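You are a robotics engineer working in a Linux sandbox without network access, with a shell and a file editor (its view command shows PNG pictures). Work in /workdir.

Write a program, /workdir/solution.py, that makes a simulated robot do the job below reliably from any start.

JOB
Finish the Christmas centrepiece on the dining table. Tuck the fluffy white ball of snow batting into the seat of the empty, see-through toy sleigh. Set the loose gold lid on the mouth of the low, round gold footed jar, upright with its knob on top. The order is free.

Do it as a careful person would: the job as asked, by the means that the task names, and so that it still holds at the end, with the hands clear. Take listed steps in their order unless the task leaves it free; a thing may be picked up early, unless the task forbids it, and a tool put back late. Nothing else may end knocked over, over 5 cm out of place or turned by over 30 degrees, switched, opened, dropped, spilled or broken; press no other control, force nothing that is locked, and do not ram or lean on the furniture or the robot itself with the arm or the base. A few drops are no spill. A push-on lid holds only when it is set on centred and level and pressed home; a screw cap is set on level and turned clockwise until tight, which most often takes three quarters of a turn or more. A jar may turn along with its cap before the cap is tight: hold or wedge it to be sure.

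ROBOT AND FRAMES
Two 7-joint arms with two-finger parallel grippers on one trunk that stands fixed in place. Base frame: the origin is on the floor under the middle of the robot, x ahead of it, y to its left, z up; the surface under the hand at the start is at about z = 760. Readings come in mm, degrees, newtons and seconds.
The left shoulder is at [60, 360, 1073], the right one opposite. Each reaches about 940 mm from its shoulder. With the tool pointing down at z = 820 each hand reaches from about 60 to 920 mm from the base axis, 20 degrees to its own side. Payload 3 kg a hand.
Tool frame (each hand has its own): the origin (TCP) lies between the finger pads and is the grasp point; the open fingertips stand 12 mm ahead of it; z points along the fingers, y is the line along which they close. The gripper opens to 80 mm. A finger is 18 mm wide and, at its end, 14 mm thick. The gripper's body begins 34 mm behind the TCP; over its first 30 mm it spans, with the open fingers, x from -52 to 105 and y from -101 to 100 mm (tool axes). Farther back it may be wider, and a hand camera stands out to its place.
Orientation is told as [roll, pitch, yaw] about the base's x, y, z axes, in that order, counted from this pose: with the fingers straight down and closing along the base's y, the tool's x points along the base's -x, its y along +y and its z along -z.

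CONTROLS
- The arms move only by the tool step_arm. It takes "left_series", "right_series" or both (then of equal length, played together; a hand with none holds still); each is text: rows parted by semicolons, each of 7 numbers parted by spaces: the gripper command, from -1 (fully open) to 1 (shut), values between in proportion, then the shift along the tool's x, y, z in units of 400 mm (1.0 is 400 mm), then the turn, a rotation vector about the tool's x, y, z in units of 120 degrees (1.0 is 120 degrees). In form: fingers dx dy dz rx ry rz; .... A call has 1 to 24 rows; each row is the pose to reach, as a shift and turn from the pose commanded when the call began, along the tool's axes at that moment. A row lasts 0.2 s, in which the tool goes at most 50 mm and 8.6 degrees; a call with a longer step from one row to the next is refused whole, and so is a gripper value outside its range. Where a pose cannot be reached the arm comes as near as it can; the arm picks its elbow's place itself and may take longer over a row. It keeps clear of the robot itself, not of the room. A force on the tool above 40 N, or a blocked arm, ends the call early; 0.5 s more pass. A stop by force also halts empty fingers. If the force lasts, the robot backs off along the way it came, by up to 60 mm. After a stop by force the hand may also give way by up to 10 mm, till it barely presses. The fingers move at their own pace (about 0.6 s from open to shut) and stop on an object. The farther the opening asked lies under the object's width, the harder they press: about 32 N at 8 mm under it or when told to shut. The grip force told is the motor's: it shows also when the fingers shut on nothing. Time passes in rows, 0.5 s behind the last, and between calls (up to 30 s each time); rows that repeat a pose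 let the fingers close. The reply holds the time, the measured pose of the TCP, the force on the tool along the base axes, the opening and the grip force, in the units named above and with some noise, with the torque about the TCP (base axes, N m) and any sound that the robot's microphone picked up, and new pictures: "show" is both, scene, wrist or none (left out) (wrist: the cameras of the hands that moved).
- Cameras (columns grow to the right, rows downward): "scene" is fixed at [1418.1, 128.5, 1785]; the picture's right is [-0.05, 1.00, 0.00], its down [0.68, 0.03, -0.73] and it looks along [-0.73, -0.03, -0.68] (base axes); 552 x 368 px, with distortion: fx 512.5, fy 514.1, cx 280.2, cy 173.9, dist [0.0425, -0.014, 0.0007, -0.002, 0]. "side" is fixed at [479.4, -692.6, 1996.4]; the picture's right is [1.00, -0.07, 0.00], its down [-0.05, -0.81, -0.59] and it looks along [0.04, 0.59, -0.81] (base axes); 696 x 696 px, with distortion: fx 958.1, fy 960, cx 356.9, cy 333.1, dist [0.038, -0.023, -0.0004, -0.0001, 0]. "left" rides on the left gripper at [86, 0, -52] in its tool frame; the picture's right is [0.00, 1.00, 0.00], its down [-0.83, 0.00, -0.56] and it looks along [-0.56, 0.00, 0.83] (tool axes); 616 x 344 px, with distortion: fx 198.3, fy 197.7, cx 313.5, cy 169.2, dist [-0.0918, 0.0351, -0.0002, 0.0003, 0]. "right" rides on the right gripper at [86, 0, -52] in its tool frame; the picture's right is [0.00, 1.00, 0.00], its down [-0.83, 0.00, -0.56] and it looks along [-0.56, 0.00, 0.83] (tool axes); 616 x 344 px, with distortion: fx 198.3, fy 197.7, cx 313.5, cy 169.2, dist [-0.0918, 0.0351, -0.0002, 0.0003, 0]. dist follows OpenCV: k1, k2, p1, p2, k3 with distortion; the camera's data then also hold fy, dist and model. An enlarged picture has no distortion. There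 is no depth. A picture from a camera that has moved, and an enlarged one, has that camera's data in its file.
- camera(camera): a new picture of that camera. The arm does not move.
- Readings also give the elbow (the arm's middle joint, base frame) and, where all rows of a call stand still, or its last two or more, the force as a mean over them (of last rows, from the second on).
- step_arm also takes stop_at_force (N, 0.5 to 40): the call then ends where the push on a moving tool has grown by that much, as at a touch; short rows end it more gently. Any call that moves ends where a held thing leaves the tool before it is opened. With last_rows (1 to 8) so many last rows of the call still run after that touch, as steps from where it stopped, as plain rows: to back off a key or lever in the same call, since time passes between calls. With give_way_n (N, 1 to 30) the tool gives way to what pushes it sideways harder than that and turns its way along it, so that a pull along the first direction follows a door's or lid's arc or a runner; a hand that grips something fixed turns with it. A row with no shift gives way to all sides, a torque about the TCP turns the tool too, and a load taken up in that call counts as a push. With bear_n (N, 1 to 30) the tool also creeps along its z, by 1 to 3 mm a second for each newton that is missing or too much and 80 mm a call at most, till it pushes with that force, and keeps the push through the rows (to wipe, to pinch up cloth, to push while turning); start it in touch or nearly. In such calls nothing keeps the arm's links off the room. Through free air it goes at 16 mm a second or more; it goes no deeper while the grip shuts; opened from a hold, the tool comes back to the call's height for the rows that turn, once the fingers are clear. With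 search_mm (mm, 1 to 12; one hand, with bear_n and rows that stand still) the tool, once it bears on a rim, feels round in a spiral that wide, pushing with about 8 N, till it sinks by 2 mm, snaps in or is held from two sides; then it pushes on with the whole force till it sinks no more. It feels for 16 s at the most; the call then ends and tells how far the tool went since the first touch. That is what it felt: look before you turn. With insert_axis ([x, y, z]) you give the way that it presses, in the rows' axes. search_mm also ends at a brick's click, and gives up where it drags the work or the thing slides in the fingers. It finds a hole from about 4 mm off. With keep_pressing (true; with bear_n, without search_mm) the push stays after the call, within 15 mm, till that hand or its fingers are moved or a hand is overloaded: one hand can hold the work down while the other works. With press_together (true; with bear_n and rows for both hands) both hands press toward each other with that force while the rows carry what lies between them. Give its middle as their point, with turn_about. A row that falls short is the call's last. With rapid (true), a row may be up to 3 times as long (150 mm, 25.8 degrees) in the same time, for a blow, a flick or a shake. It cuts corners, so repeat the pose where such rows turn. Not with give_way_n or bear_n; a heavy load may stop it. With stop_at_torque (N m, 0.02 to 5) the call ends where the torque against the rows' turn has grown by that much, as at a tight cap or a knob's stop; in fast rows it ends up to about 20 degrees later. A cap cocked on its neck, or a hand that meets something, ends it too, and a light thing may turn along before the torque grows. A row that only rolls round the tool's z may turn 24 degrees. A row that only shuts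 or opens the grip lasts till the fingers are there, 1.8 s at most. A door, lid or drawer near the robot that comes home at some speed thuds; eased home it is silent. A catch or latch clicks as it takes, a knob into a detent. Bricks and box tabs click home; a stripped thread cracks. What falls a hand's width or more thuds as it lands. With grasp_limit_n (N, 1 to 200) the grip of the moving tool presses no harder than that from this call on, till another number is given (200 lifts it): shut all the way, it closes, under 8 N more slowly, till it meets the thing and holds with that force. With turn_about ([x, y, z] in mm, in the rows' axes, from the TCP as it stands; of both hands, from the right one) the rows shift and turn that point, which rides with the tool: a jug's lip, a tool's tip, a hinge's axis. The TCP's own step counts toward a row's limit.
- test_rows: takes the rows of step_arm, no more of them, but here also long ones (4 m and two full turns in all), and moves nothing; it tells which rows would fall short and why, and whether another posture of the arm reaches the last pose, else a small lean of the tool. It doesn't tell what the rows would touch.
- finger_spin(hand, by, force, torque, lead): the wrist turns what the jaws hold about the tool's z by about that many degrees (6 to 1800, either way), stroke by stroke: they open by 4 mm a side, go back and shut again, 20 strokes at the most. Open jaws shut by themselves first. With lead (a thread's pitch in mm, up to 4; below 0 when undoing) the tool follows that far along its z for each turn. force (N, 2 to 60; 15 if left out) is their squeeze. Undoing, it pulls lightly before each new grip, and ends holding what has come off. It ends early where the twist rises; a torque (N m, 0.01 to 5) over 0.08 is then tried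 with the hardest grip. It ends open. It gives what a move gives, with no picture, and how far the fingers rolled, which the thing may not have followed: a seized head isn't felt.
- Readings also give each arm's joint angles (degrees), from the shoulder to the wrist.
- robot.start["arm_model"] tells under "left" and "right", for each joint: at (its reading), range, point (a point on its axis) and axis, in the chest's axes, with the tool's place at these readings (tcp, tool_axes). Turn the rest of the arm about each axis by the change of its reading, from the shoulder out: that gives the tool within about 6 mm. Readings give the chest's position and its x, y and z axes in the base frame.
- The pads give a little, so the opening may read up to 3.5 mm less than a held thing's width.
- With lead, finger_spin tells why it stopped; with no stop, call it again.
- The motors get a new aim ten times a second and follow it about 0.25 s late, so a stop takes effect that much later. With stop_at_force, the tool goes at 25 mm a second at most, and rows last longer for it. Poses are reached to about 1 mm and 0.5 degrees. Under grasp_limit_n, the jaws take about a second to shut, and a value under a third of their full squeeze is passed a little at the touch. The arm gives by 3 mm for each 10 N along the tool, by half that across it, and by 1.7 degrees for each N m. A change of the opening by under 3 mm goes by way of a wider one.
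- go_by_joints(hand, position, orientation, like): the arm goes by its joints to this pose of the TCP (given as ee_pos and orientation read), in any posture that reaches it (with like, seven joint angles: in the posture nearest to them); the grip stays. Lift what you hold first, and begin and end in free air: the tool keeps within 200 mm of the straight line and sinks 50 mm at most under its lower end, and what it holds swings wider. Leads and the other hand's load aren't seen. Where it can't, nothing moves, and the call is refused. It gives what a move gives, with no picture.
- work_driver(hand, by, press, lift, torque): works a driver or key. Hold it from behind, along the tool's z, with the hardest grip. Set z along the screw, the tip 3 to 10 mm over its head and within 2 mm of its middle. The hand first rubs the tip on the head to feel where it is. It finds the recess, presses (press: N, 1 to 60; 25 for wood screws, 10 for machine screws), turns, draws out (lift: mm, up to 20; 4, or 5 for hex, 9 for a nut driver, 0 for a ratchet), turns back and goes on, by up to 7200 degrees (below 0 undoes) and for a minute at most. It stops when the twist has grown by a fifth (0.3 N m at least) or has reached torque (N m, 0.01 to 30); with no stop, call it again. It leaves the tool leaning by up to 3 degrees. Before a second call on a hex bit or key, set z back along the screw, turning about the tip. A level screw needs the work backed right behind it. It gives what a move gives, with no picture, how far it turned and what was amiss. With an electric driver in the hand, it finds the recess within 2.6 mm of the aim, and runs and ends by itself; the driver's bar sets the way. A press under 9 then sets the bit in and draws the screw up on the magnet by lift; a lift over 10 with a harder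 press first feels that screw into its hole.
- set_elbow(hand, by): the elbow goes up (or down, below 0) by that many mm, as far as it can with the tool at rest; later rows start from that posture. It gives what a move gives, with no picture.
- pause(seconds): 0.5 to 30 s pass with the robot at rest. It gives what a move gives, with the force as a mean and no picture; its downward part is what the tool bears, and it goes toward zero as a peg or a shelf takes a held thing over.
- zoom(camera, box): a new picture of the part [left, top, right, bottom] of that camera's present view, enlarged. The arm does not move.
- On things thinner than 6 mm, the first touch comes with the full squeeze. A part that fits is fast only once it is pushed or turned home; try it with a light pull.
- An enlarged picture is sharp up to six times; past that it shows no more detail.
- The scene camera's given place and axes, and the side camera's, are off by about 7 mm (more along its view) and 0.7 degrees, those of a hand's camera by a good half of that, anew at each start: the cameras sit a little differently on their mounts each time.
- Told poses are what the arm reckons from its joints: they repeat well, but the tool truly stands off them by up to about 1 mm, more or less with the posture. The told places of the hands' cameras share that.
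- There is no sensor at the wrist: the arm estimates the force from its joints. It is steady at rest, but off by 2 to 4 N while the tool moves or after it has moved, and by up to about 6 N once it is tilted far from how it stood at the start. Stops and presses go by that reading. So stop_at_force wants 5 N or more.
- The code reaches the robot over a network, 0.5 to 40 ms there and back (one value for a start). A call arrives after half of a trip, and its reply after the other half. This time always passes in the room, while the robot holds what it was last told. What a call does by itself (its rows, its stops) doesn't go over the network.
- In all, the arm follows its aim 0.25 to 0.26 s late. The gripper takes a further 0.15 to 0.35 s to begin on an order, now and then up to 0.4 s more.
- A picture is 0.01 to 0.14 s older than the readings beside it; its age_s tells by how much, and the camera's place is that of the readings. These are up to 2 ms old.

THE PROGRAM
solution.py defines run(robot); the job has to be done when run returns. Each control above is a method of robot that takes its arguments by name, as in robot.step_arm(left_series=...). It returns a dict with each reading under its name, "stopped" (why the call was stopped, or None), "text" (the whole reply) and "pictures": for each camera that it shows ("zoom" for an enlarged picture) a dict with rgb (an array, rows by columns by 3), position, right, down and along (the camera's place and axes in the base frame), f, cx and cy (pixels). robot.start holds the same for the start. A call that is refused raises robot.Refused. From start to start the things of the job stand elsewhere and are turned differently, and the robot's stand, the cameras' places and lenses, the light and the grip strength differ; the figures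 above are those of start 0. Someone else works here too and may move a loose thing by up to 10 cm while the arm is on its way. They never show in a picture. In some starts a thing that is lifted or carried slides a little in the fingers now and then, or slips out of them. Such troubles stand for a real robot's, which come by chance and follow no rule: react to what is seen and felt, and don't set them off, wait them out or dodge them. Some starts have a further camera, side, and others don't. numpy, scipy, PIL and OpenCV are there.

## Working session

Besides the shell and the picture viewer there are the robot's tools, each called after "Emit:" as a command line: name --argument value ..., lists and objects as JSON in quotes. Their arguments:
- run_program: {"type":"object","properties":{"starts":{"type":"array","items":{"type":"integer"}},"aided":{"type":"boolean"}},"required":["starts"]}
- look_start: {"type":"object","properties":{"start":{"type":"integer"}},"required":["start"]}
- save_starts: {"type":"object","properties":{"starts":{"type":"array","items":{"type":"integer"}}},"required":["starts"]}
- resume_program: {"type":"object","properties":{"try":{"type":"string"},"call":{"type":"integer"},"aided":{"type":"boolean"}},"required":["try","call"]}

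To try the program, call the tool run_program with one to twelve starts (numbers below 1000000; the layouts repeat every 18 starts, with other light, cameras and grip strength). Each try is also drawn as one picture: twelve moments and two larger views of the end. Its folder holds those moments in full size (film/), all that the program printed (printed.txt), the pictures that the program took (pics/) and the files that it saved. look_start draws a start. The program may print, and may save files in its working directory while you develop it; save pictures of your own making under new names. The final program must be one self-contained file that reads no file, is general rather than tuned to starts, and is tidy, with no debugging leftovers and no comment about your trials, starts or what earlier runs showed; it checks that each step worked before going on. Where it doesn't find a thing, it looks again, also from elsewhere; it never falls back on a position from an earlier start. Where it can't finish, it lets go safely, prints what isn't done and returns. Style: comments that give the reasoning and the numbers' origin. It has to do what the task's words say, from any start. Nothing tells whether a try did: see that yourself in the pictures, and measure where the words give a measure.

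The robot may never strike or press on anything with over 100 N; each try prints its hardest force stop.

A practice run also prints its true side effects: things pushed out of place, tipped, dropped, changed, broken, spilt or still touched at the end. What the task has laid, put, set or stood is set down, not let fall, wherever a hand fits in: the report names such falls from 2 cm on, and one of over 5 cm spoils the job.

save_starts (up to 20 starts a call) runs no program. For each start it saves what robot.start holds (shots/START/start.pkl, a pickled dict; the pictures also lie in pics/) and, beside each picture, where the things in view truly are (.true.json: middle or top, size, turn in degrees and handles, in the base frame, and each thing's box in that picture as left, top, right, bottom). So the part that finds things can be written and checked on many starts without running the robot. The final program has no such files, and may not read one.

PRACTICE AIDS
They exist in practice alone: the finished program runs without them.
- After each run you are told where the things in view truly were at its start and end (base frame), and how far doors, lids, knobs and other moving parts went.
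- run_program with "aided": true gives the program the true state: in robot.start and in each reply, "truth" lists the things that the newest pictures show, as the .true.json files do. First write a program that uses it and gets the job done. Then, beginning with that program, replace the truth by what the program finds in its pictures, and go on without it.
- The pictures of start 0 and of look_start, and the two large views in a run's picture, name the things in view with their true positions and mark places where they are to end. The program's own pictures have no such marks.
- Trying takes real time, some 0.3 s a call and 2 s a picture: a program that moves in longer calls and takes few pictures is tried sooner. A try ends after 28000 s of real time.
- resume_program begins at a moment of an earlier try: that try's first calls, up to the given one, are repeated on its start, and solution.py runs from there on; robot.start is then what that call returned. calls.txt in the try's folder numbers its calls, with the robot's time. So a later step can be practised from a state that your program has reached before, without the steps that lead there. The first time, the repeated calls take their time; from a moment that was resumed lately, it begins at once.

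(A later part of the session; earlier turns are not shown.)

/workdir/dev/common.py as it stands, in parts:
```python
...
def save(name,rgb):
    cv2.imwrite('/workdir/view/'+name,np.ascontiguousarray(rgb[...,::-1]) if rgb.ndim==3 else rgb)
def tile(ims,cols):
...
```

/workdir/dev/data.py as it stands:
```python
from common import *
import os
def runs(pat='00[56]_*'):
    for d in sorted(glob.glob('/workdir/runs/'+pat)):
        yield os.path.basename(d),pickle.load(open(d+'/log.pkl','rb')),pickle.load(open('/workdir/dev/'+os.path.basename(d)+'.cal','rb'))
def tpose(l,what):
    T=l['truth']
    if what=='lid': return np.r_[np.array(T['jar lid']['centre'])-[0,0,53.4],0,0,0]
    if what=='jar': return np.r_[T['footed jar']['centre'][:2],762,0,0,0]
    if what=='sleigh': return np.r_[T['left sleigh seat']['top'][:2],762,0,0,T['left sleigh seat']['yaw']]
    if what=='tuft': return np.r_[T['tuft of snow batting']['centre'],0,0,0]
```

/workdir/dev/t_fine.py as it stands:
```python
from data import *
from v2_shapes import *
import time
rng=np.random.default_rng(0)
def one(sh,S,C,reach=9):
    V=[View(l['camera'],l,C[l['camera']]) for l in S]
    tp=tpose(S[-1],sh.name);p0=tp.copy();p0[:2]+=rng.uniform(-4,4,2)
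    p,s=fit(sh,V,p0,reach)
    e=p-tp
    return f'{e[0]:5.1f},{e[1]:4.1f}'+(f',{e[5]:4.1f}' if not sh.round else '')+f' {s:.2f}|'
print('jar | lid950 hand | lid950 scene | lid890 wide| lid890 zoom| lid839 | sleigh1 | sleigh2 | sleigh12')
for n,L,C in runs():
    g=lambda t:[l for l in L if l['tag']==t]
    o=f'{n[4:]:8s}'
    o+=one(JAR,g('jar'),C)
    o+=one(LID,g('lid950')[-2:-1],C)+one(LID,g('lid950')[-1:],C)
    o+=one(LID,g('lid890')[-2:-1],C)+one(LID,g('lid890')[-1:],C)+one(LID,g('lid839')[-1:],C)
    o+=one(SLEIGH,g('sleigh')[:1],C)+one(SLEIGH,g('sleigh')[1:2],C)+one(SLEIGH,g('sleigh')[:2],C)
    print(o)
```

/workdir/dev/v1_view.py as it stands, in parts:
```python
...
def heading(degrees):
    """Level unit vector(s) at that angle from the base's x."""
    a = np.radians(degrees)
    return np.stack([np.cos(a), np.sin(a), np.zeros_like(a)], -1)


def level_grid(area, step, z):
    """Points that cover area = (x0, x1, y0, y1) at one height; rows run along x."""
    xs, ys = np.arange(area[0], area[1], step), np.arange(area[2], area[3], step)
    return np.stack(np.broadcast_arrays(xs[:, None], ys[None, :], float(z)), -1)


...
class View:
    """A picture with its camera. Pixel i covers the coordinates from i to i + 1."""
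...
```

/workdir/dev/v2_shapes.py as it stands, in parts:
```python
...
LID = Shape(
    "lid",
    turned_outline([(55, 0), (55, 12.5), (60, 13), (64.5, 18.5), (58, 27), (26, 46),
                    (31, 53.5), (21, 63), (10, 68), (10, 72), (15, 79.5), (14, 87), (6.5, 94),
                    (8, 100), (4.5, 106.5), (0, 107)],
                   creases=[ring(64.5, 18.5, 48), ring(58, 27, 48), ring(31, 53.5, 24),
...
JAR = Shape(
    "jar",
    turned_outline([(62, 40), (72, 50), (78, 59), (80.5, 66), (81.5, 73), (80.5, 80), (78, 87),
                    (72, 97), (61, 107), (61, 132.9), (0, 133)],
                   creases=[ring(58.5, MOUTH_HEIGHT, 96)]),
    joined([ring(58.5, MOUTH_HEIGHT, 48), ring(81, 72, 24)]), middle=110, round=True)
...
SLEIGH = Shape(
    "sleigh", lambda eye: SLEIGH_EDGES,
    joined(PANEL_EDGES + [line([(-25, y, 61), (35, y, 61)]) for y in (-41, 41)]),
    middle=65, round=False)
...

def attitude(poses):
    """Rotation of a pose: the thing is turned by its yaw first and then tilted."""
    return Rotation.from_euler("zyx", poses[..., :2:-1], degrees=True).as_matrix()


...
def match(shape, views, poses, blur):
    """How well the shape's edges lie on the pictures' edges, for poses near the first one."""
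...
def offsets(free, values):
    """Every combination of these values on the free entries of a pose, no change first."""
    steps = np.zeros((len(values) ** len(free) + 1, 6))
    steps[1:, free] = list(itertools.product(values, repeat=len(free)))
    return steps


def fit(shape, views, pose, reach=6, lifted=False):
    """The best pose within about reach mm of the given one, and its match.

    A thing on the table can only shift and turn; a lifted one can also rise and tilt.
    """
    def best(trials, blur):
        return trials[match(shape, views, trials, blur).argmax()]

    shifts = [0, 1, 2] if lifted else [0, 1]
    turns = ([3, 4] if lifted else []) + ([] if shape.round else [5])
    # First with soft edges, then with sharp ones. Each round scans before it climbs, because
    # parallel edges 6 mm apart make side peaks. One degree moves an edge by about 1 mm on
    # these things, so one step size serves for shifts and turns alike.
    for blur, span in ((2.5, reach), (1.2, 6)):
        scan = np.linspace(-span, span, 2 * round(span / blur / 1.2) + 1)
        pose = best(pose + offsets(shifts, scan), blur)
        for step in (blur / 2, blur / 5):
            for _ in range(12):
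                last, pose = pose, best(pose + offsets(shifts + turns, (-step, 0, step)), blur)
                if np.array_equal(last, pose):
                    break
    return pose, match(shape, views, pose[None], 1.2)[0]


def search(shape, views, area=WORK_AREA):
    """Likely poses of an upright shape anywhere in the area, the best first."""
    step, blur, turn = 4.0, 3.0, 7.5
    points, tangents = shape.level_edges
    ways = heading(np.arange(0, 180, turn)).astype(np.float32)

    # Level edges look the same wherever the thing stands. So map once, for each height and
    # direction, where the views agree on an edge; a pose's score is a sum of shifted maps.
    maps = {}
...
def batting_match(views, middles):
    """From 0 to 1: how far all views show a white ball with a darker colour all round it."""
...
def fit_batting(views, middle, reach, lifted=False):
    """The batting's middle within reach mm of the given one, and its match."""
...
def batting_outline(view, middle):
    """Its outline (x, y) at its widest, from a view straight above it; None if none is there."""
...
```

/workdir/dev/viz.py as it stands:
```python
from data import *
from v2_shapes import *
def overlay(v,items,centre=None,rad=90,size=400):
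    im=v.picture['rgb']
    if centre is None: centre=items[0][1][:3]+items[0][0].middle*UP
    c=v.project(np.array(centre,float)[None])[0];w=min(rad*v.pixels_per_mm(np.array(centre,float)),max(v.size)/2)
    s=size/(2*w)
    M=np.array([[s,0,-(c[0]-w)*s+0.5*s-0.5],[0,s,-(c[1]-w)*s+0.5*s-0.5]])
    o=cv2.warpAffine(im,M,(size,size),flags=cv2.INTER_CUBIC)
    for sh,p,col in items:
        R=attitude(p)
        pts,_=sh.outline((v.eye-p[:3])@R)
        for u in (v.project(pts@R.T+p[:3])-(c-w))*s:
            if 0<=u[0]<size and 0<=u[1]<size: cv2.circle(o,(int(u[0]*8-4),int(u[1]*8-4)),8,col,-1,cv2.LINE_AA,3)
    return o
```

```bash
cd /workdir; cat $(ls -d runs/007*)/out.txt | cut -c1-1500
```

```text
[450, 100, 1100] [-0.1 -0.2 -0.3] [-0.3 -0.1 -0.1] [-0.1, 0.7, 0.1]
[740, 100, 1100] [-0.1  0.2 -0.4] [-0.2 -0.  -0. ] [-1.1, 0.7, 0.0]
[740, 100, 1050] [0.  0.1 0.1] [-0.3 -0.1 -0. ] [0.1, -0.2, 0.7]
[740, 100, 1050] [0.  0.  0.3] [-0.3 -0.1 -0. ] [0.0, 0.0, 0.8]
[740, 100, 1050] [0.  0.  0.3] [-0.3 -0.1 -0. ] [-0.1, 0.2, 0.9]
[741, 100, 1050] [0.1 0.4 0.1] [-0.3 -0.1 -0. ] [-0.3, 0.0, 0.7]
[741, 101, 1050] [ 0.  -0.6  0.2] [-0.3 -0.1 -0. ] [-0.5, 0.1, 0.6]
[740.5, 101, 1050] [-0.1 -0.2  0.2] [-0.3 -0.1 -0. ] [-0.1, -0.5, 1.0]
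[740, 100, 1050] [-0.4 -0.4  0.3] [-0.3 -0.1 -0. ] [0.3, -0.1, 0.8]
[740, 100, 1045] [-0.1 -0.1 -0.2] [-0.3 -0.1 -0. ] [0.1, 0.2, 1.0]
[740, 100, 1040] [-0.2 -0.4  0. ] [-0.3 -0.1 -0. ] [0.1, 0.6, 1.6]
[740, 100, 1020] [ 0.1 -0.1  0.2] [-0.3 -0.1 -0. ] [0.3, 0.6, 1.0]

[450, 100, 1100] [ 0.1 -0.2  0.3] [-0.1  0.1  0. ] [-0.2, 0.9, -0.9]
[740, 100, 1100] [-0.4  0.1 -0.5] [-0.   0.2  0. ] [-0.5, 1.1, 0.8]
[740, 100, 1050] [-0.4  0.1 -0.2] [ 0.   0.1 -0. ] [-0.1, 0.8, 1.0]
[740, 100, 1050] [-0.5  0.  -0.1] [-0.1  0.1  0. ] [-0.2, 0.7, 1.1]
[740, 100, 1050] [-0.5  0.  -0.1] [ 0.   0.1 -0. ] [-0.1, 0.8, 1.2]
[741, 100, 1050] [-0.1  0.  -0.1] [ 0.   0.1 -0. ] [-0.6, 1.1, 1.4]
[741, 101, 1050] [ 0.6 -0.1 -0.1] [-0.1  0.1  0. ] [-0.8, 1.1, 1.1]
[740.5, 101, 1050] [-0.5 -0.5  0.1] [-0.1  0.1  0. ] [-0.2, 1.4, 1.0]
[740, 100, 1050] [-0.5 -0.5 -0.2] [ 0.   0.1 -0. ] [-0.5, 1.9, 0.4]
[740, 100, 1045] [-0.6 -0.5  0. ] [ 0.   0.1 -0. ] [-0.8, 1.7, 0.8]
[740, 100, 1040] [-0.2 -0.1 -0.1] [ 0.   0.1 -0. ] [-0.8, 1.3, 0.9]
[740, 100, 1020] [-0.2 -0.6 -0.3] [ 0.   0.1 -0. ] [-0.8, 1.4, 1.8]

[450, 100, 1100] [0.2 0.  0.3] [-0.1  0.1  0. ] [0.5, 0.4, -0.4]
[740, 100, 1100] [-0.3  0.  -0.3] [ 0.1  0.2 -0. ] [-2.0, 0.5, 0.3]
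[740, 100, 1050] [ 0.2  0.2 -0.1] [-0.1  0.1  0. ] [0.2, -0.4, 1.3]
[740, 100, 1050] [0.2 0.1 0.1] [ 0.   0.1 -0. ] [0.4, -0.4, 1.1]
[740, 100, 1050] [0.2 0.1 0. ] [-0.1  0.1  0. ] [0.4, -0.3, 1.3]
[741, 100, 1050] [ 0.  -0.7 -0.1] [ 0.1  0.2 -0. ] [0.0, -0.3, 0.7]
[741, 101, 1050] [-0.2 -0.2  0.2] [-0.1  0.1  0. ] [0.4, -0.4, -0.2]
[740.5, 101, 1050] [ 0.3 -0.2  0. ] [-0.1  0.1  0. ] [0.3, -0.4, -0.1]
[740, 100, 1050] [ 0.  -0.2  0. ] [ 0.   0.1 -0. ] [0.6, 0.7, -0.3]
[740, 100, 1045] [-0.1 -0.3  0.3] [ 0.   0.1 -0. ] [0.0, 0.1, 0.3]
[740, 100, 1040] [ 0.  -0.6  0.2] [ 0.   0.1 -0. ] [-0.2, -0.1, 0.6]
[740, 100, 1020] [ 0.2 -0.3  0.5] [ 0.   0.1 -0. ] [-0.4, 0.7, 2.2]

{'stopped': None, 'text': 'left hand would fall short: row 1 (row 1: the arm is stretched; short by 138.0 mm and 0.0 degrees; no clear posture reaches the last pose from here)', 'left hand would fall short': 'row 1 (row 1: the arm is stretched; short by 138.0 mm and 0.0 degrees; no clear posture reaches the last pose from here)', 'truth': [{'name': 'tuft of snow batting', 'centre': [381.0, -200.0, 789.0], 'corners': [[414.0, -187.0, 796.0], [367.0, -164.0, 791.0], [343.0, -212.0, 790.0], [395.0, -234.0, 790.0]], 'top_z': 817.0}, {'name': 'left sleigh seat', 'top': [708.0, -98.0, 795.0], 'size': [80.0, 70.0], 'yaw': -115.0}, {'name': 'jar lid', 'centre': [310.0, 33.0, 813.0], 'size': [129.0, 129.0, 107.0], 'yaw': 47.0, 'tilt': 0, 'foot_top_z': [760.0, 867.0]}, {'name': 'footed jar', 'centre': [690.0, 102.0, 829.0], 'size': [163.0, 163.0, 133.0], 'yaw': -90.0, 'tilt': 0, 'foot_top_z': [762.0, 895.0]}, {'name': 'toy sleigh', 'centre': [707.0, -99.0, 831.0], 'size': [200.0, 100.0, 138.0], 'yaw': -115.0, 'tilt': 0, 'foot_top_z': [762.0, 900.0]}, {'name': 'deer figurine', 'centre': [677.0, 261.0, 846.0], 'size':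 [200.0, 110.0, 167.0], 'yaw': -127.0, 'tilt': 0, 'foot_top_z': [762.0, 929.0]}, {'name': 'domed urn lid', 'centre': [826.0, -370.0, 1281.0], 'size': [156.0, 156.0, 142.0], 'yaw': -90.0, 'tilt': 0, 'foot_top_z': [1210.0, 1353.0]}, {'name': 'hammered ball ornament', 'centre': [566.0, -147.0, 798.0], 'size': [80.0, 80.0, 90.0], 'yaw': -120.0, 'tilt': 133, 'foot_top_z': [738.0,
{'stopped': None, 'text': 'every row is in reach', 'every row is in reach': '', 'truth': [{'name': 'tuft of snow batting', 'centre': [381.0, -200.0, 789.0], 'corners': [[414.0, -187.0, 796.0], [367.0, -164.0, 791.0], [343.0, -212.0, 790.0], [395.0, -234.0, 790.0]], 'top_z': 817.0}, {'name': 'left sleigh seat', 'top': [708.0, -98.0, 795.0], 'size': [80.0, 70.0], 'yaw': -115.0}, {'name': 'jar lid', 'centre': [310.0, 33.0, 813.0], 'size': [129.0, 129.0, 107.0], 'yaw': 47.0, 'tilt': 0, 'foot_top_z': [760.0, 867.0]}, {'name': 'footed jar', 'centre': [690.0, 102.0, 829.0], 'size': [163.0, 163.0, 133.0], 'yaw': -90.0, 'tilt': 0, 'foot_top_z': [762.0, 895.0]}, {'name': 'toy sleigh', 'centre': [707.0, -99.0, 831.0], 'size': [200.0, 100.0, 138.0], 'yaw': -115.0, 'tilt': 0, 'foot_top_z': [762.0, 900.0]}, {'name': 'deer figurine', 'centre': [677.0, 261.0, 846.0], 'size': [200.0, 110.0, 167.0], 'yaw': -127.0, 'tilt': 0, 'foot_top_z': [762.0, 929.0]}, {'name': 'domed urn lid', 'centre': [826.0, -370.0, 1281.0], 'size': [156.0, 156.0, 142.0], 'yaw': -90.0, 'tilt': 0, 'foot_top_z': [1210.0, 1353.0]}, {'name': 'hammered ball ornament', 'centre': [566.0, -147.0, 798.0], 'size': [80.0, 80.0, 90.0], 'yaw': -120.0, 'tilt': 133, 'foot_top_z': [738.0, 858.0]}, {'name': 'tall brass urn', 'centre': [826.0, -370.0, 993.0], 'size': [205.0, 195.0, 461.0], 'yaw': -90.0, 'tilt': 0, 'foot_top_z': [762.0, 1223.0]}, {'name': 'lantern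 door', 'centre': [1011.0, -192.0, 879.0], 'handles': [[993.0, -250.0, 879.0
{'stopped': None, 'text': 'clock: 55.8\nleft_ee_pos: [740.2, 99.7, 1020.6]\nleft_orientation: [0.0, 0.1, -20.0]\nleft_wrist_force: [-0.6, 0.7, 2.0]\nleft_mean force: [-0.48, 0.68, 2.08]\nleft_ft_torque: [-0.18, 0.03, 0.03]\nleft_opening: 80.0\nleft_finger_force: 0.0\nleft_joint angles: [13.5, 36.2, 10.5, 74.1, -6.5, 70.4, 4.2]\nleft_elbow: [302.0, 287.0, 1280.1]\nright_ee_pos: [547.2, -233.0, 1141.0]\nright_orientation: [0.0, 0.1, 0.0]\nright_wrist_force: [0.0, -0.4, 0.9]\nright_mean force: [-0.08, -0.39, 0.7]\nright_ft_torque: [0.13, 0.01, -0.03]\nright_opening: 80.0\nright_finger_force: 0.1\nright_joint angles: [8.3, -10.1, 5.8, 119.5, 1.1, 70.6, 13.7]\nright_elbow: [83.9, -348.0, 1398.0]\nchest position: [0.3, 0.0, 1073.1]\nchest axes: [[1.0, 0.0, 0.0], [0.0, 1.0, 0.0], [0.0, 0.0, 1.0]]', 'clock': 55.8, 'left_ee_pos': [740.2, 99.7, 1020.6], 'left_orientation': [0.0, 0.1, -20.0], 'left_wrist_force': [-0.6, 0.7, 2.0], 'left_mean force': [-0.48, 0.68, 2.08], 'left_ft_torque': [-0.18, 0.03, 0.03], 'left_opening': 80.0, 'left_finger_force': 0.0, 'left_joint angles': [13.5, 36.2, 10.5, 74.1, -6.5, 70.4, 4.2], 'left_elbow': [302.0, 287.0, 1280.1], 'right_ee_pos': [547.2, -233.0, 1141.0], 'right_orientation': [0.0, 0.1, 0.0], 'right_wrist_force': [0.0, -0.4, 0.9], 'right_mean force': [-0.08, -0.39, 0.7], 'right_ft_torque': [0.13, 0.01, -0.03], 'right_opening': 80.0, 'right_finger_force': 0.1, 'right_joint angles': [8.3, -10.1, 5.8, 119.5, 1.1, 70.6, 13.7], 'right_elbow': [83.9, -3
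{'stopped': None, 'text': 'taken', 'taken': '', 'truth': [{'name': 'tuft of snow batting', 'centre': [381.0, -200.0, 789.0], 'corners': [[414.0, -187.0, 796.0], [367.0, -164.0, 791.0], [343.0, -212.0, 790.0], [395.0, -234.0, 790.0]], 'top_z': 817.0}, {'name': 'left sleigh seat', 'top': [708.0, -98.0, 795.0], 'size': [80.0, 70.0], 'yaw': -115.0}, {'name': 'jar lid', 'centre': [310.0, 33.0, 813.0], 'size': [129.0, 129.0, 107.0], 'yaw': 47.0, 'tilt': 0, 'foot_top_z': [760.0, 867.0]}, {'name': 'footed jar', 'centre': [690.0, 102.0, 829.0], 'size': [163.0, 163.0, 133.0], 'yaw': -90.0, 'tilt': 0, 'foot_top_z': [762.0, 895.0]}, {'name': 'toy sleigh', 'centre': [707.0, -99.0, 831.0], 'size': [200.0, 100.0, 138.0], 'yaw': -115.0, 'tilt': 0, 'foot_top_z': [762.0, 900.0]}, {'name': 'deer figurine', 'centre': [677.0, 261.0, 846.0], 'size': [200.0, 110.0, 167.0], 'yaw': -127.0, 'tilt': 0, 'foot_top_z': [762.0, 929.0]}, {'name': 'domed urn lid', 'centre': [826.0, -370.0, 1281.0], 'size': [156.0, 156.0, 142.0], 'yaw': -90.0, 'tilt': 0, 'foot_top_z': [1210.0, 1353.0]}, {'name': 'hammered ball ornament', 'centre': [566.0, -147.0, 798.0], 'size': [80.0, 80.0, 90.0], 'yaw': -120.0, 'tilt': 133, 'foot_top_z': [738.0, 858.0]}, {'name': 'tall brass urn', 'centre': [826.0, -370.0, 993.0], 'size': [205.0, 195.0, 461.0], 'yaw': -90.0, 'tilt': 0, 'foot_top_z': [762.0, 1223.0]}, {'name': 'lantern door', 'centre': [1011.0, -192.0, 879.0], 'handles': [[993.0, -250.0, 879.0]], 'moves': 'turns', 'axis': [0
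```

```bash
cd /workdir/dev; python - <<'E'
s=open('v2_shapes.py').read()
old=s[s.index("def fit(shape"):s.index("def search(shape")]
new='''def best_pose(shape, views, trials, free):
    """The best pose near any of the trials, changing only its free entries, and its match.

    Parallel edges 6 mm apart make side peaks, so the three best distinct trials are each
    climbed from. One degree moves an edge by about 1 mm on these things, so one step size
    serves for shifts and turns alike.
    """
    scores = match(shape, views, trials, SOFT)
    results = []
    for _ in range(3):
        pose = trials[scores.argmax()]
        scores[np.abs(trials - pose).max(1) < 4] = -1
        for step in (1.0, 0.5, 0.2):
            for _ in range(12):
                around = pose + offsets(free, (-step, 0, step))
                matches = match(shape, views, around, SHARP)
                pose = around[matches.argmax()]
                if matches.argmax() == 0:
                    break
        results.append((pose, matches.max()))
    return max(results, key=lambda result: result[1])


def fit(shape, views, pose, reach=8):
    """Pose and match of a standing thing within about reach mm of the given pose."""
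    trials = pose + offsets([0, 1], np.arange(-reach, reach + 1, 2))
    return best_pose(shape, views, trials, [0, 1] if shape.round else [0, 1, 5])


def fit_held_lid(views, pose, tcp, tool):
    """Pose and match of the lid in the fingers, which were last seen to hold it at pose.

    Between flat pads it can only slide along the tool's x and z and swing about its y.
    """
    trials = [pose]
    for swing in np.arange(-12, 13, 3):
        turn = Rotation.from_rotvec(swing * tool[:, 1], degrees=True)
        foot = tcp + turn.apply(pose[:3] - tcp)
        tilt = pose[3:5] + swing * tool[:2, 1]
        trials += [np.r_[foot + tool @ [x, 0, z], tilt, 0]
                   for x in np.arange(-12, 13, 2) for z in np.arange(-6, 25, 2)]
    return best_pose(LID, views, np.array(trials), [0, 1, 2, 3, 4])


'''
s=s.replace(old,new).replace("def attitude(poses):","SOFT, SHARP = 1.6, 1.2\n\n\ndef attitude(poses):")
open('v2_shapes.py','w').write(s)
E
time python t_fine.py | cut -c1-110
cat > t_hand.py <<'E'
from viz import *
import time,sys
def rpy(r,p,y): return Rotation.from_euler('xyz',[r,p,y],degrees=True).as_matrix()@np.diag([-1.,1,-1])
ims=[];E=[]
for n,L,C in runs():
    if n.endswith('13'): continue
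    g=lambda t:[l for l in L if l['tag']==t]
    mk=lambda S:[View(l['camera'],l,C[l['camera']]) for l in S]
    o=f'{n[9:]:3s}'
    S=g('hover990');st=S[0]['state'];T=S[-1]['truth']['jar lid']
    V=mk(S);tj=tpose(S[-1],'jar')
    tcp=np.array(st['left_ee_pos']);R=rpy(*st['left_orientation'])
    p0=np.r_[tcp-[0,0,79],0,0,0];e=[]
    for sub in ([0],[0,1],[1,2],[0,1,2]):
        t=time.time();p,s=fit_held_lid([V[i] for i in sub],p0,tcp,R)
        c=p[:3]+attitude(p)@[0,0,53.4]-T['centre'];e.append(c[:2])
        o+=f'{c[0]:5.1f}{c[1]:5.1f}{c[2]:5.1f} t{p[3]:4.1f} {p[4]:4.1f} {s:.2f}|'
    for W in (mk(g('jar')),V[1:2],V[1:],mk(g('hover1030'))[1:]):
        j,s=fit(JAR,W,tj);c=j-tj;e.append(c[:2]);o+=f'{c[0]:5.1f}{c[1]:5.1f} {s:.2f}|'
    if len(ims)<8: ims+=[overlay(v,[(LID,p,(0,255,255)),(JAR,j,(255,0,255))],rad=120,size=400,centre=p[:3]) for v in V[1:]]
    print(o,T['tilt']);E.append(e)
E=np.array(E)
for a in range(4): print([np.sqrt(((E[:,a]-E[:,b])**2).sum(1).mean()).round(2) for b in range(4,8)])
save('a.png',tile(ims,4))
E
time python t_hand.py
```

```text
jar | lid950 hand | lid950 scene | lid890 wide| lid890 zoom| lid839 | sleigh1 | sleigh2 | sleigh12
start0    0.9, 0.2 0.97|  1.0,-0.4 0.62| -1.2, 0.6 0.87|  1.1,-0.2 0.62|  1.1,-0.3 0.65|  1.4,-0.3 0.60| -2.3,
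start17  -0.4,-1.6 0.95| -0.1,-2.0 0.59| -0.8,-1.1 0.69| -0.3,-1.6 0.56| -0.3,-1.7 0.58| -0.2,-0.6 0.64| -1.0,
start6    0.7, 0.1 0.96|  1.3,-0.6 0.65| -0.9, 1.1 0.79|  1.3,-0.8 0.58|  1.1,-0.9 0.62|  1.0,-0.5 0.63| -2.0,
start1    1.8, 1.9 1.00|  1.0, 2.2 0.64| -0.7,-0.3 0.70|  1.2, 1.1 0.60|  1.4, 1.1 0.61|  0.9, 1.1 0.54| -1.1,
start12   1.0,-0.2 0.93|  1.0,-0.3 0.61|  1.0,-0.2 0.84|  1.5,-0.6 0.57|  1.6,-0.5 0.62|  1.9,-0.4 0.64| -1.1,
start13   0.4, 0.2 1.00|  0.3, 0.1 0.58| -1.2,-0.6 0.78|  0.9, 0.3 0.60|  0.6, 0.6 0.64|  1.0,-0.1 0.63| -1.4,
start14   0.3, 0.7 0.96| -0.1, 0.4 0.57|  1.0,-1.1 0.74|  0.3, 0.6 0.60|  0.1, 0.8 0.63|  0.0, 0.5 0.59|  1.8,
start15   1.3, 0.3 0.97|  1.3,-0.7 0.60|  0.5, 0.2 0.67|  1.5,-0.8 0.69|  1.5,-0.7 0.75|  1.0,-0.5 0.61| -0.4,
start2   -0.0, 1.3 0.97| -0.2, 0.6 0.55| -0.9, 0.6 0.72| -0.2, 1.2 0.48| -0.2, 1.4 0.53| -0.6, 1.4 0.52| -2.1,
start3   -1.3, 0.8 0.97| -0.8,-0.0 0.53| -2.6,-0.6 0.83| -0.9,-0.2 0.53| -1.2, 0.2 0.55| -1.0,-0.2 0.57| -2.5,
start4    0.4,-0.8 0.98|  0.6,-1.3 0.60| -1.0,-1.2 0.76|  0.9,-1.2 0.55|  0.5,-1.1 0.58|  1.2,-1.0 0.48| -1.8,
start5    0.8,-0.8 0.94|  0.6,-0.3 0.59|  0.6, 0.1 0.77|  0.3,-0.2 0.59| -0.1,-0.1 0.63|  0.5,-0.0 0.60| -1.5,
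start7   -0.0, 0.3 1.01| -0.9,-0.1 0.53| -0.2,-0.5 0.77| -0.4,-0.2 0.63| -0.3,-0.1 0.66| -0.2, 0.3 0.61|  0.1,
start8   -1.0, 1.1 0.97| -1.4, 0.8 0.59| -2.4, 0.9 0.66| -0.2, 0.5 0.58| -0.8, 0.7 0.60| -1.2, 0.6 0.62| -2.3,
start9    0.2,-0.3 0.95| -0.0,-0.4 0.58| -0.8,-0.6 0.77| -0.1,-0.7 0.66|  0.1,-0.6 0.70|  0.1,-0.4 0.62|  0.1,
0   -0.5  0.4 -0.1 t-0.1 -1.8 0.62|  0.1 -0.1 -0.7 t 0.0 -0.8 0.52|  0.3 -0.8 -2.0 t-0.1 -0.3 0.54|  0.2 -0.5 -1.3 t 0.1 -0.7 0.53|  1.0  0.2 0.97|  0.3 -0.2 0.47|  0.2 -0.2 0.53| -0.2 -0.7 0.70| 1
17   0.0 -1.4 -1.6 t-0.6 -1.3 0.58|  0.1 -1.9 -1.6 t 0.0  0.8 0.51| -1.1 -1.6 -1.3 t-0.4  0.5 0.47| -0.6 -1.6 -1.3 t-0.3  0.2 0.49| -0.3 -1.5 0.94|  0.2  0.4 0.50| -1.5 -1.8 0.46| -1.5 -2.0 0.67| 0
6    0.4 -0.7 -0.5 t-2.1 -4.0 0.61|  0.7 -0.3 -0.6 t-0.7 -2.5 0.53| -0.0 -0.5 -0.7 t-2.7  0.7 0.40| -0.2 -1.1 -0.2 t-1.5 -1.4 0.42|  0.7  0.0 0.95|  3.2  3.5 0.39| -3.0 -1.3 0.30| -1.0 -2.3 0.50| 3
1    0.1  1.7  0.3 t 0.7  2.4 0.57| -0.1  1.9  1.2 t 0.2  1.2 0.53|  1.5  1.5  1.7 t 0.5  1.9 0.45|  0.4  1.7  1.0 t 0.4  1.2 0.45|  2.0  2.0 1.00|  3.2  3.0 0.44|  1.0  1.2 0.41|  2.0  2.2 0.55| 1
12   0.3  0.3 -0.3 t-0.2  0.0 0.52|  0.8 -0.0 -0.7 t-0.1  0.6 0.54|  0.8 -0.4 -0.6 t 0.2  0.3 0.47|  0.6 -0.0 -0.8 t 0.0  0.1 0.48|  1.0 -0.2 0.93|  1.3 -0.2 0.49|  1.2 -0.2 0.49|  1.2 -0.2 0.62| 0
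14   2.6 -0.6 -7.1 t 3.9  3.5 0.49| -1.3  0.1  0.6 t-0.5  0.0 0.46|  1.6  2.1 -0.7 t-0.7  0.2 0.41| -0.0  0.8 -0.0 t-1.0  0.5 0.36|  0.4  0.7 0.95|  6.7  6.2 0.42|  3.0  2.8 0.35|  2.0  2.5 0.51| 1
15   1.9 -0.5 -0.8 t-1.5  1.0 0.53|  1.9 -0.6 -0.5 t 0.3  0.8 0.53|  0.8 -0.6 -0.0 t 0.0  1.0 0.39|  1.2 -0.8 -0.0 t 0.2  0.8 0.43|  1.2  0.2 0.97|  1.5  1.0 0.51|  1.5  1.0 0.49|  1.0  0.5 0.63| 0
2   -0.2  1.8 -1.2 t-1.7  0.3 0.60|  0.1  1.6 -1.6 t-1.5  0.9 0.55|  0.6  2.0 -1.8 t-1.5  1.2 0.47|  0.2  1.8 -1.6 t-1.5  0.8 0.51| -0.2  1.3 0.98|  1.0  0.5 0.47|  0.0  1.0 0.45| -0.2  2.0 0.63| 1
3    1.5 -0.5 -6.4 t 4.7  6.7 0.52| -0.8  0.6 -1.3 t 0.3  0.7 0.49|  0.0  0.6 -1.8 t 0.0  1.4 0.35| -0.4  0.5 -1.6 t 0.3  0.8 0.38| -1.2  0.8 0.97| -0.7  1.3 0.53| -0.8  0.5 0.38| -0.5  0.2 0.54| 0
4    0.2 -0.6 -0.2 t 0.0  0.3 0.59|  0.6 -0.7 -0.6 t 0.0  1.0 0.53| -1.1 -1.0 -1.2 t 0.3  0.7 0.48|  0.0 -0.7 -0.3 t 0.1  0.6 0.49|  0.5 -0.8 0.98|  0.2 -0.3 0.47| -0.8 -0.8 0.47| -1.0 -0.8 0.61| 0
5    0.2 -0.7 -2.0 t-0.3 -0.3 0.62|  0.4 -0.6 -1.9 t-0.3  0.2 0.57|  0.5 -0.5 -1.6 t-0.2  0.3 0.45|  0.3 -0.6 -1.8 t-0.3  0.1 0.50|  0.7 -0.8 0.94|  0.0 -0.5 0.49|  0.5 -0.3 0.52|  0.8  0.0 0.65| 0
7    0.4  0.7 -0.5 t 0.0 -0.5 0.47|  0.8  0.7 -1.0 t-0.3  0.0 0.50| -0.1  1.3 -0.3 t-1.0 -0.2 0.44| -0.1  1.0 -0.1 t-0.5 -0.3 0.44|  0.0  0.2 1.00|  0.3  0.3 0.48| -0.8  0.0 0.45|  0.3  1.0 0.59| 1
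8   -0.6  1.3 -0.3 t-0.3  0.2 0.52| -0.3  1.1 -0.6 t-0.3  0.5 0.55| -0.2  1.5 -1.0 t-0.5  0.7 0.56| -0.3  1.4 -0.5 t-0.2  0.2 0.54| -1.0  1.2 0.98| -0.2  0.8 0.51| -0.5  1.5 0.53| -0.5  1.5 0.62| 0
9    2.1 -1.0 -5.6 t 4.3  4.9 0.46|  0.6 -0.2 -1.0 t 0.4  2.1 0.51|  1.0  0.8 -1.2 t 0.2  1.5 0.47|  0.7  0.6 -1.2 t 0.3  1.6 0.46|  0.2 -0.3 0.95|  0.5 -0.3 0.44|  0.2  0.0 0.50| -0.2  0.0 0.68| 1
[np.float64(1.43), np.float64(2.96), np.float64(1.81), np.float64(1.65)]
[np.float64(0.94), np.float64(3.23), np.float64(1.96), np.float64(1.66)]
[np.float64(1.09), np.float64(2.58), np.float64(1.25), np.float64(0.89)]
[np.float64(0.89), np.float64(3.05), np.float64(1.47), np.float64(1.16)]
real	0m10.524s
user	0m9.627s
sys	0m0.440s

real	0m28.997s
user	0m28.213s
sys	0m0.829s
```

View /workdir/view/a.png

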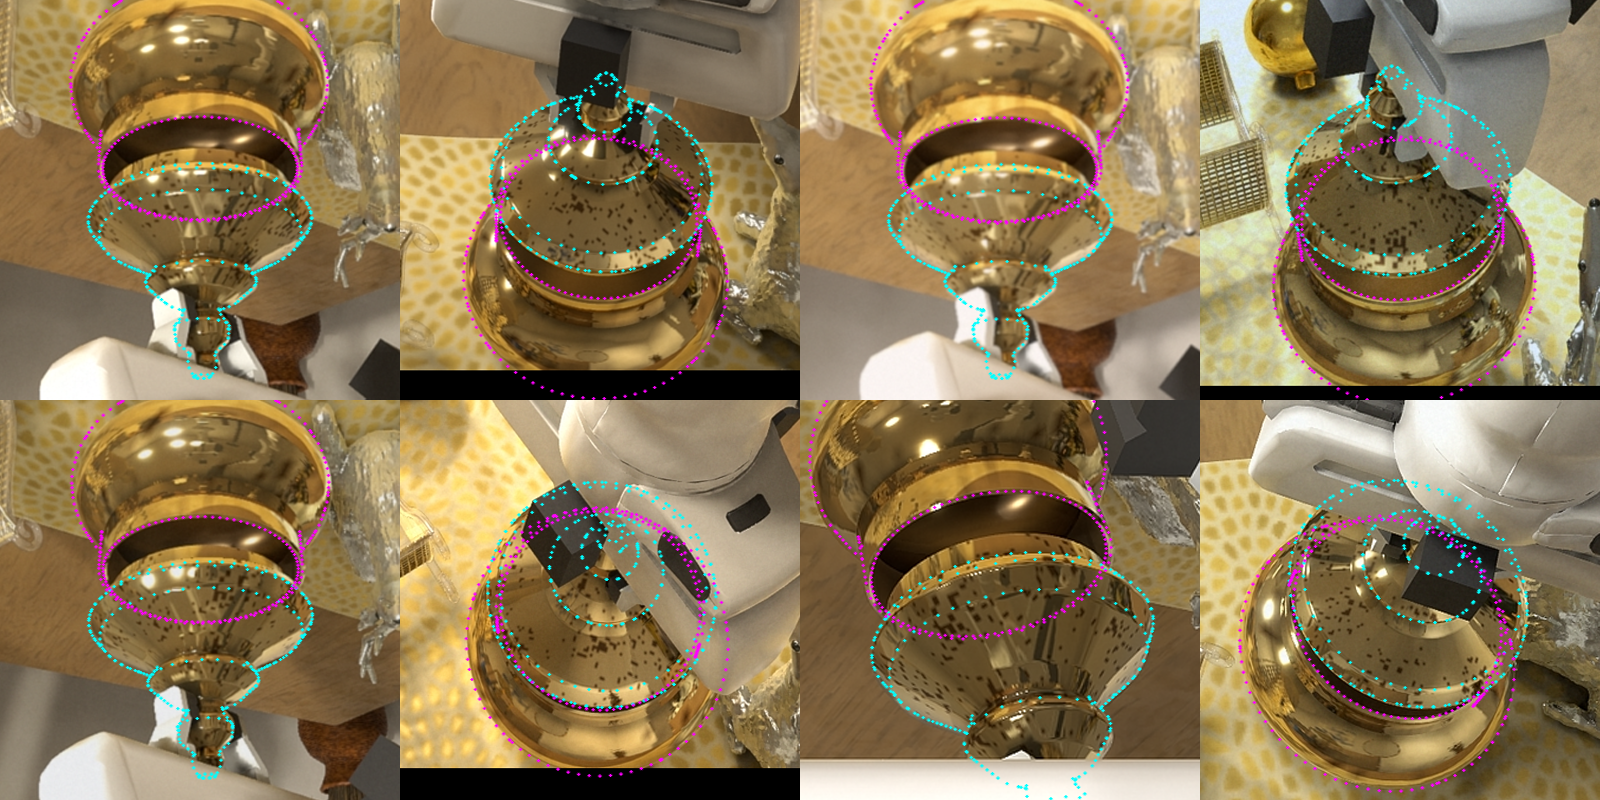

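```bash
cd /workdir/dev; sed -i 's/turned_outline(\[(55, 0), (55, 12.5)/turned_outline([(0, 0), (55, 0.1), (55, 12.5)/' v2_shapes.py; python t_hand.py | tail -4
cat > t_tuft.py <<'E'
from viz import *
ims=[]
print('search/2nd | outline err area minw@yaw | 850 fit | seated (own,scene) | empty | sleigh w tuft in hand own+scene | sleigh done | lid absent')
for n,L,C in runs():
    g=lambda t:[l for l in L if l['tag']==t]
    mk=lambda S:[View(l['camera'],l,C[l['camera']]) for l in S]
    o=f'{n[9:]:3s}'
    S=g('survey');V=mk(S);tp=tpose(S[-1],'tuft')[:3]
    grid=np.stack([level_grid((120,920,-520,520),8.,z) for z in (790,820,850,880)])
    sc=batting_match(V,grid.reshape(-1,3)).reshape(grid.shape[:3])
    far=np.hypot(*(grid-tp).transpose(3,0,1,2)[:2])>70
    o+=f'{sc[~far].max():.2f}/{sc[far].max():.2f} {grid[far][sc[far].argmax()].astype(int).tolist()}|'
    l=g('tuft920')[-1];v=mk([l])[0];P=batting_outline(v,tp+[3,-3,0])
    ys=np.arange(0,180,5);w=np.ptp(P@heading(ys+90)[:,:2].T,axis=0)
    o+=f'{(P.mean(0)-tp[:2]).round(1).tolist()} {len(P)} {w.min():.0f}@{ys[w.argmin()]} {w.max():.0f}|'
    m,s=fit_batting(mk(g('tuft850')[-1:]),tp,16);o+=f'{(m-tp)[:2].round().tolist()} {s:.2f}|'
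    S=g('tuftdone');tp=tpose(S[-1],'tuft')[:3];ts=tpose(S[-1],'sleigh');ex=np.r_[ts[:2],824]
    m,s=fit_batting(mk(S),ex,24,True);o+=f'{(m-tp).round().tolist()} {s:.2f}|'
    m,s=fit_batting(mk(g('sleigh')),ex,24,True);o+=f'{s:.2f}|'
    ts=tpose(g('over965')[-1],'sleigh');p,s=fit(SLEIGH,mk(g('over965')),ts);o+=f'{(p-ts)[[0,1,5]].round().tolist()} {s:.2f}|'
    ts=tpose(S[-1],'sleigh');p,s=fit(SLEIGH,mk(S[1:]),ts);o+=f'{(p-ts)[[0,1,5]].round().tolist()} {s:.2f}|'
    t0=tpose(g('survey')[-1],'lid')
    for l in L:
        if l['tag'] in('lid950','lid890') and l['camera']=='left' and np.abs(tpose(l,'lid')-t0).max()>5: o+=f' {fit(LID,mk([l]),t0,16)[1]:.2f}';break
    print(o)
    if len(ims)<12: ims+=[overlay(v,[],rad=130,size=260,centre=ex) for v in mk(g('over965')+g('in')+S)]
save('a.png',tile(ims,6))
E
time python t_tuft.py; grep -h "965\.\]\|840\.\]" ../runs/00[56]_start{6,1,9,14}/out.txt | cut -c1-110
```

```text
[np.float64(1.43), np.float64(2.96), np.float64(1.81), np.float64(1.65)]
[np.float64(0.9), np.float64(3.15), np.float64(1.92), np.float64(1.59)]
[np.float64(1.18), np.float64(2.48), np.float64(1.21), np.float64(0.92)]
[np.float64(0.94), np.float64(2.77), np.float64(1.27), np.float64(0.97)]
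search/2nd | outline err area minw@yaw | 850 fit | seated (own,scene) | empty | sleigh w tuft in hand own+scene | sleigh done | lid absent
97.3 right [ 431. -250.  965.] -> [431.8, -250.3, 965.2] [0.2, -0.1, 50.3] [0.1, 1.7, 0.1] 22.8 4.2 None {'sto
101.2 right [ 758. -148.  965.] -> [758.4, -149.0, 964.9] [0.2, 0.2, 64.5] [-0.1, 0.1, 1.3] 22.8 4.2 None {'st
107.3 right [ 758. -148.  840.] -> [757.6, -148.3, 840.8] [0.1, -0.2, 65.0] [-0.1, -0.2, 1.2] 22.8 4.3 None {'
114.6 right [ 758. -148.  965.] -> [758.1, -147.2, 965.4] [-0.1, 0.3, 65.0] [-1.4, 0.7, 1.2] 80.1 0.0 None {'s
89.8 right [ 431. -250.  965.] -> [431.7, -249.4, 965.0] [-0.1, 0.1, 50.1] [0.1, -0.1, -0.3] 26.4 2.8 None {'s
93.8 right [ 758. -148.  965.] -> [757.7, -149.8, 964.5] [0.4, -0.2, 64.9] [-1.0, 0.5, 1.7] 26.4 2.7 None {'st
99.9 right [ 758. -148.  840.] -> [758.5, -148.2, 840.0] [0.0, 0.1, 64.9] [0.0, 0.1, 0.0] 26.4 3.2 None {'stop
102.1 right [ 758. -148.  840.] -> [758.5, -148.3, 840.1] [0.0, 0.2, 64.9] [0.3, 0.4, -0.1] 44.2 0.9 None {'st
107.8 right [ 758. -148.  965.] -> [758.6, -148.4, 964.8] [-0.1, 0.1, 64.9] [0.2, 0.0, -0.4] 80.1 0.0 None {'s
91.6 right [ 431. -250.  965.] -> [430.9, -250.5, 964.5] [-0.2, -0.1, 50.0] [-0.4, 0.5, 0.2] 17.4 7.4 None 
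95.5 right [ 758. -148.  965.] -> [757.7, -146.7, 965.5] [0.2, -0.3, 64.9] [-0.4, 0.4, 0.3] 17.4 7.5 None 
101.7 right [ 758. -148.  840.] -> [758.1, -147.8, 840.5] [0.0, 0.4, 65.2] [0.7, -0.5, 2.3] 17.4 7.7 None 
104.2 right [ 758. -148.  840.] -> [758.2, -148.1, 839.6] [0.0, 0.4, 65.3] [0.2, -0.1, 1.4] 43.8 1.3 None 
109.7 right [ 758. -148.  965.] -> [757.1, -147.8, 965.1] [-0.2, -0.1, 64.7] [-0.3, -1.2, 1.4] 80.0 0.1 None Traceback (most recent call last):
  File "/workdir/dev/t_tuft.py", line 10, in <module>
    sc=batting_match(V,grid.reshape(-1,3)).reshape(grid.shape[:3])
       ~~~~~~~~~~~~~^^^^^^^^^^^^^^^^^^^^^^
  File "/workdir/dev/v2_shapes.py", line 269, in batting_match
    core, inside, outside = (sample(white, ring_pixels) for ring_pixels in pixels)
    ^^^^^^^^^^^^^^^^^^^^^
  File "/workdir/dev/v2_shapes.py", line 269, in <genexpr>
    core, inside, outside = (sample(white, ring_pixels) for ring_pixels in pixels)
                             ~~~~~~^^^^^^^^^^^^^^^^^^^^
  File "/workdir/dev/v1_view.py", line 115, in sample
    return cv2.remap(image, (pixels - 0.5).astype(np.float32), None, cv2.INTER_LINEAR)
           ~~~~~~~~~^^^^^^^^^^^^^^^^^^^^^^^^^^^^^^^^^^^^^^^^^^^^^^^^^^^^^^^^^^^^^^^^^^
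cv2.error: OpenCV(4.12.0) /io/opencv/modules/imgproc/src/imgwarp.cpp:1713: error: (-215:Assertion failed) dst.cols < SHRT_MAX && dst.rows < SHRT_MAX && src.cols < SHRT_MAX && src.rows < SHRT_MAX in function 'remap'


real	0m0.893s
user	0m0.798s
sys	0m0.157s
grep: ../runs/00[56]_start6/out.txt: No such file or directory
```

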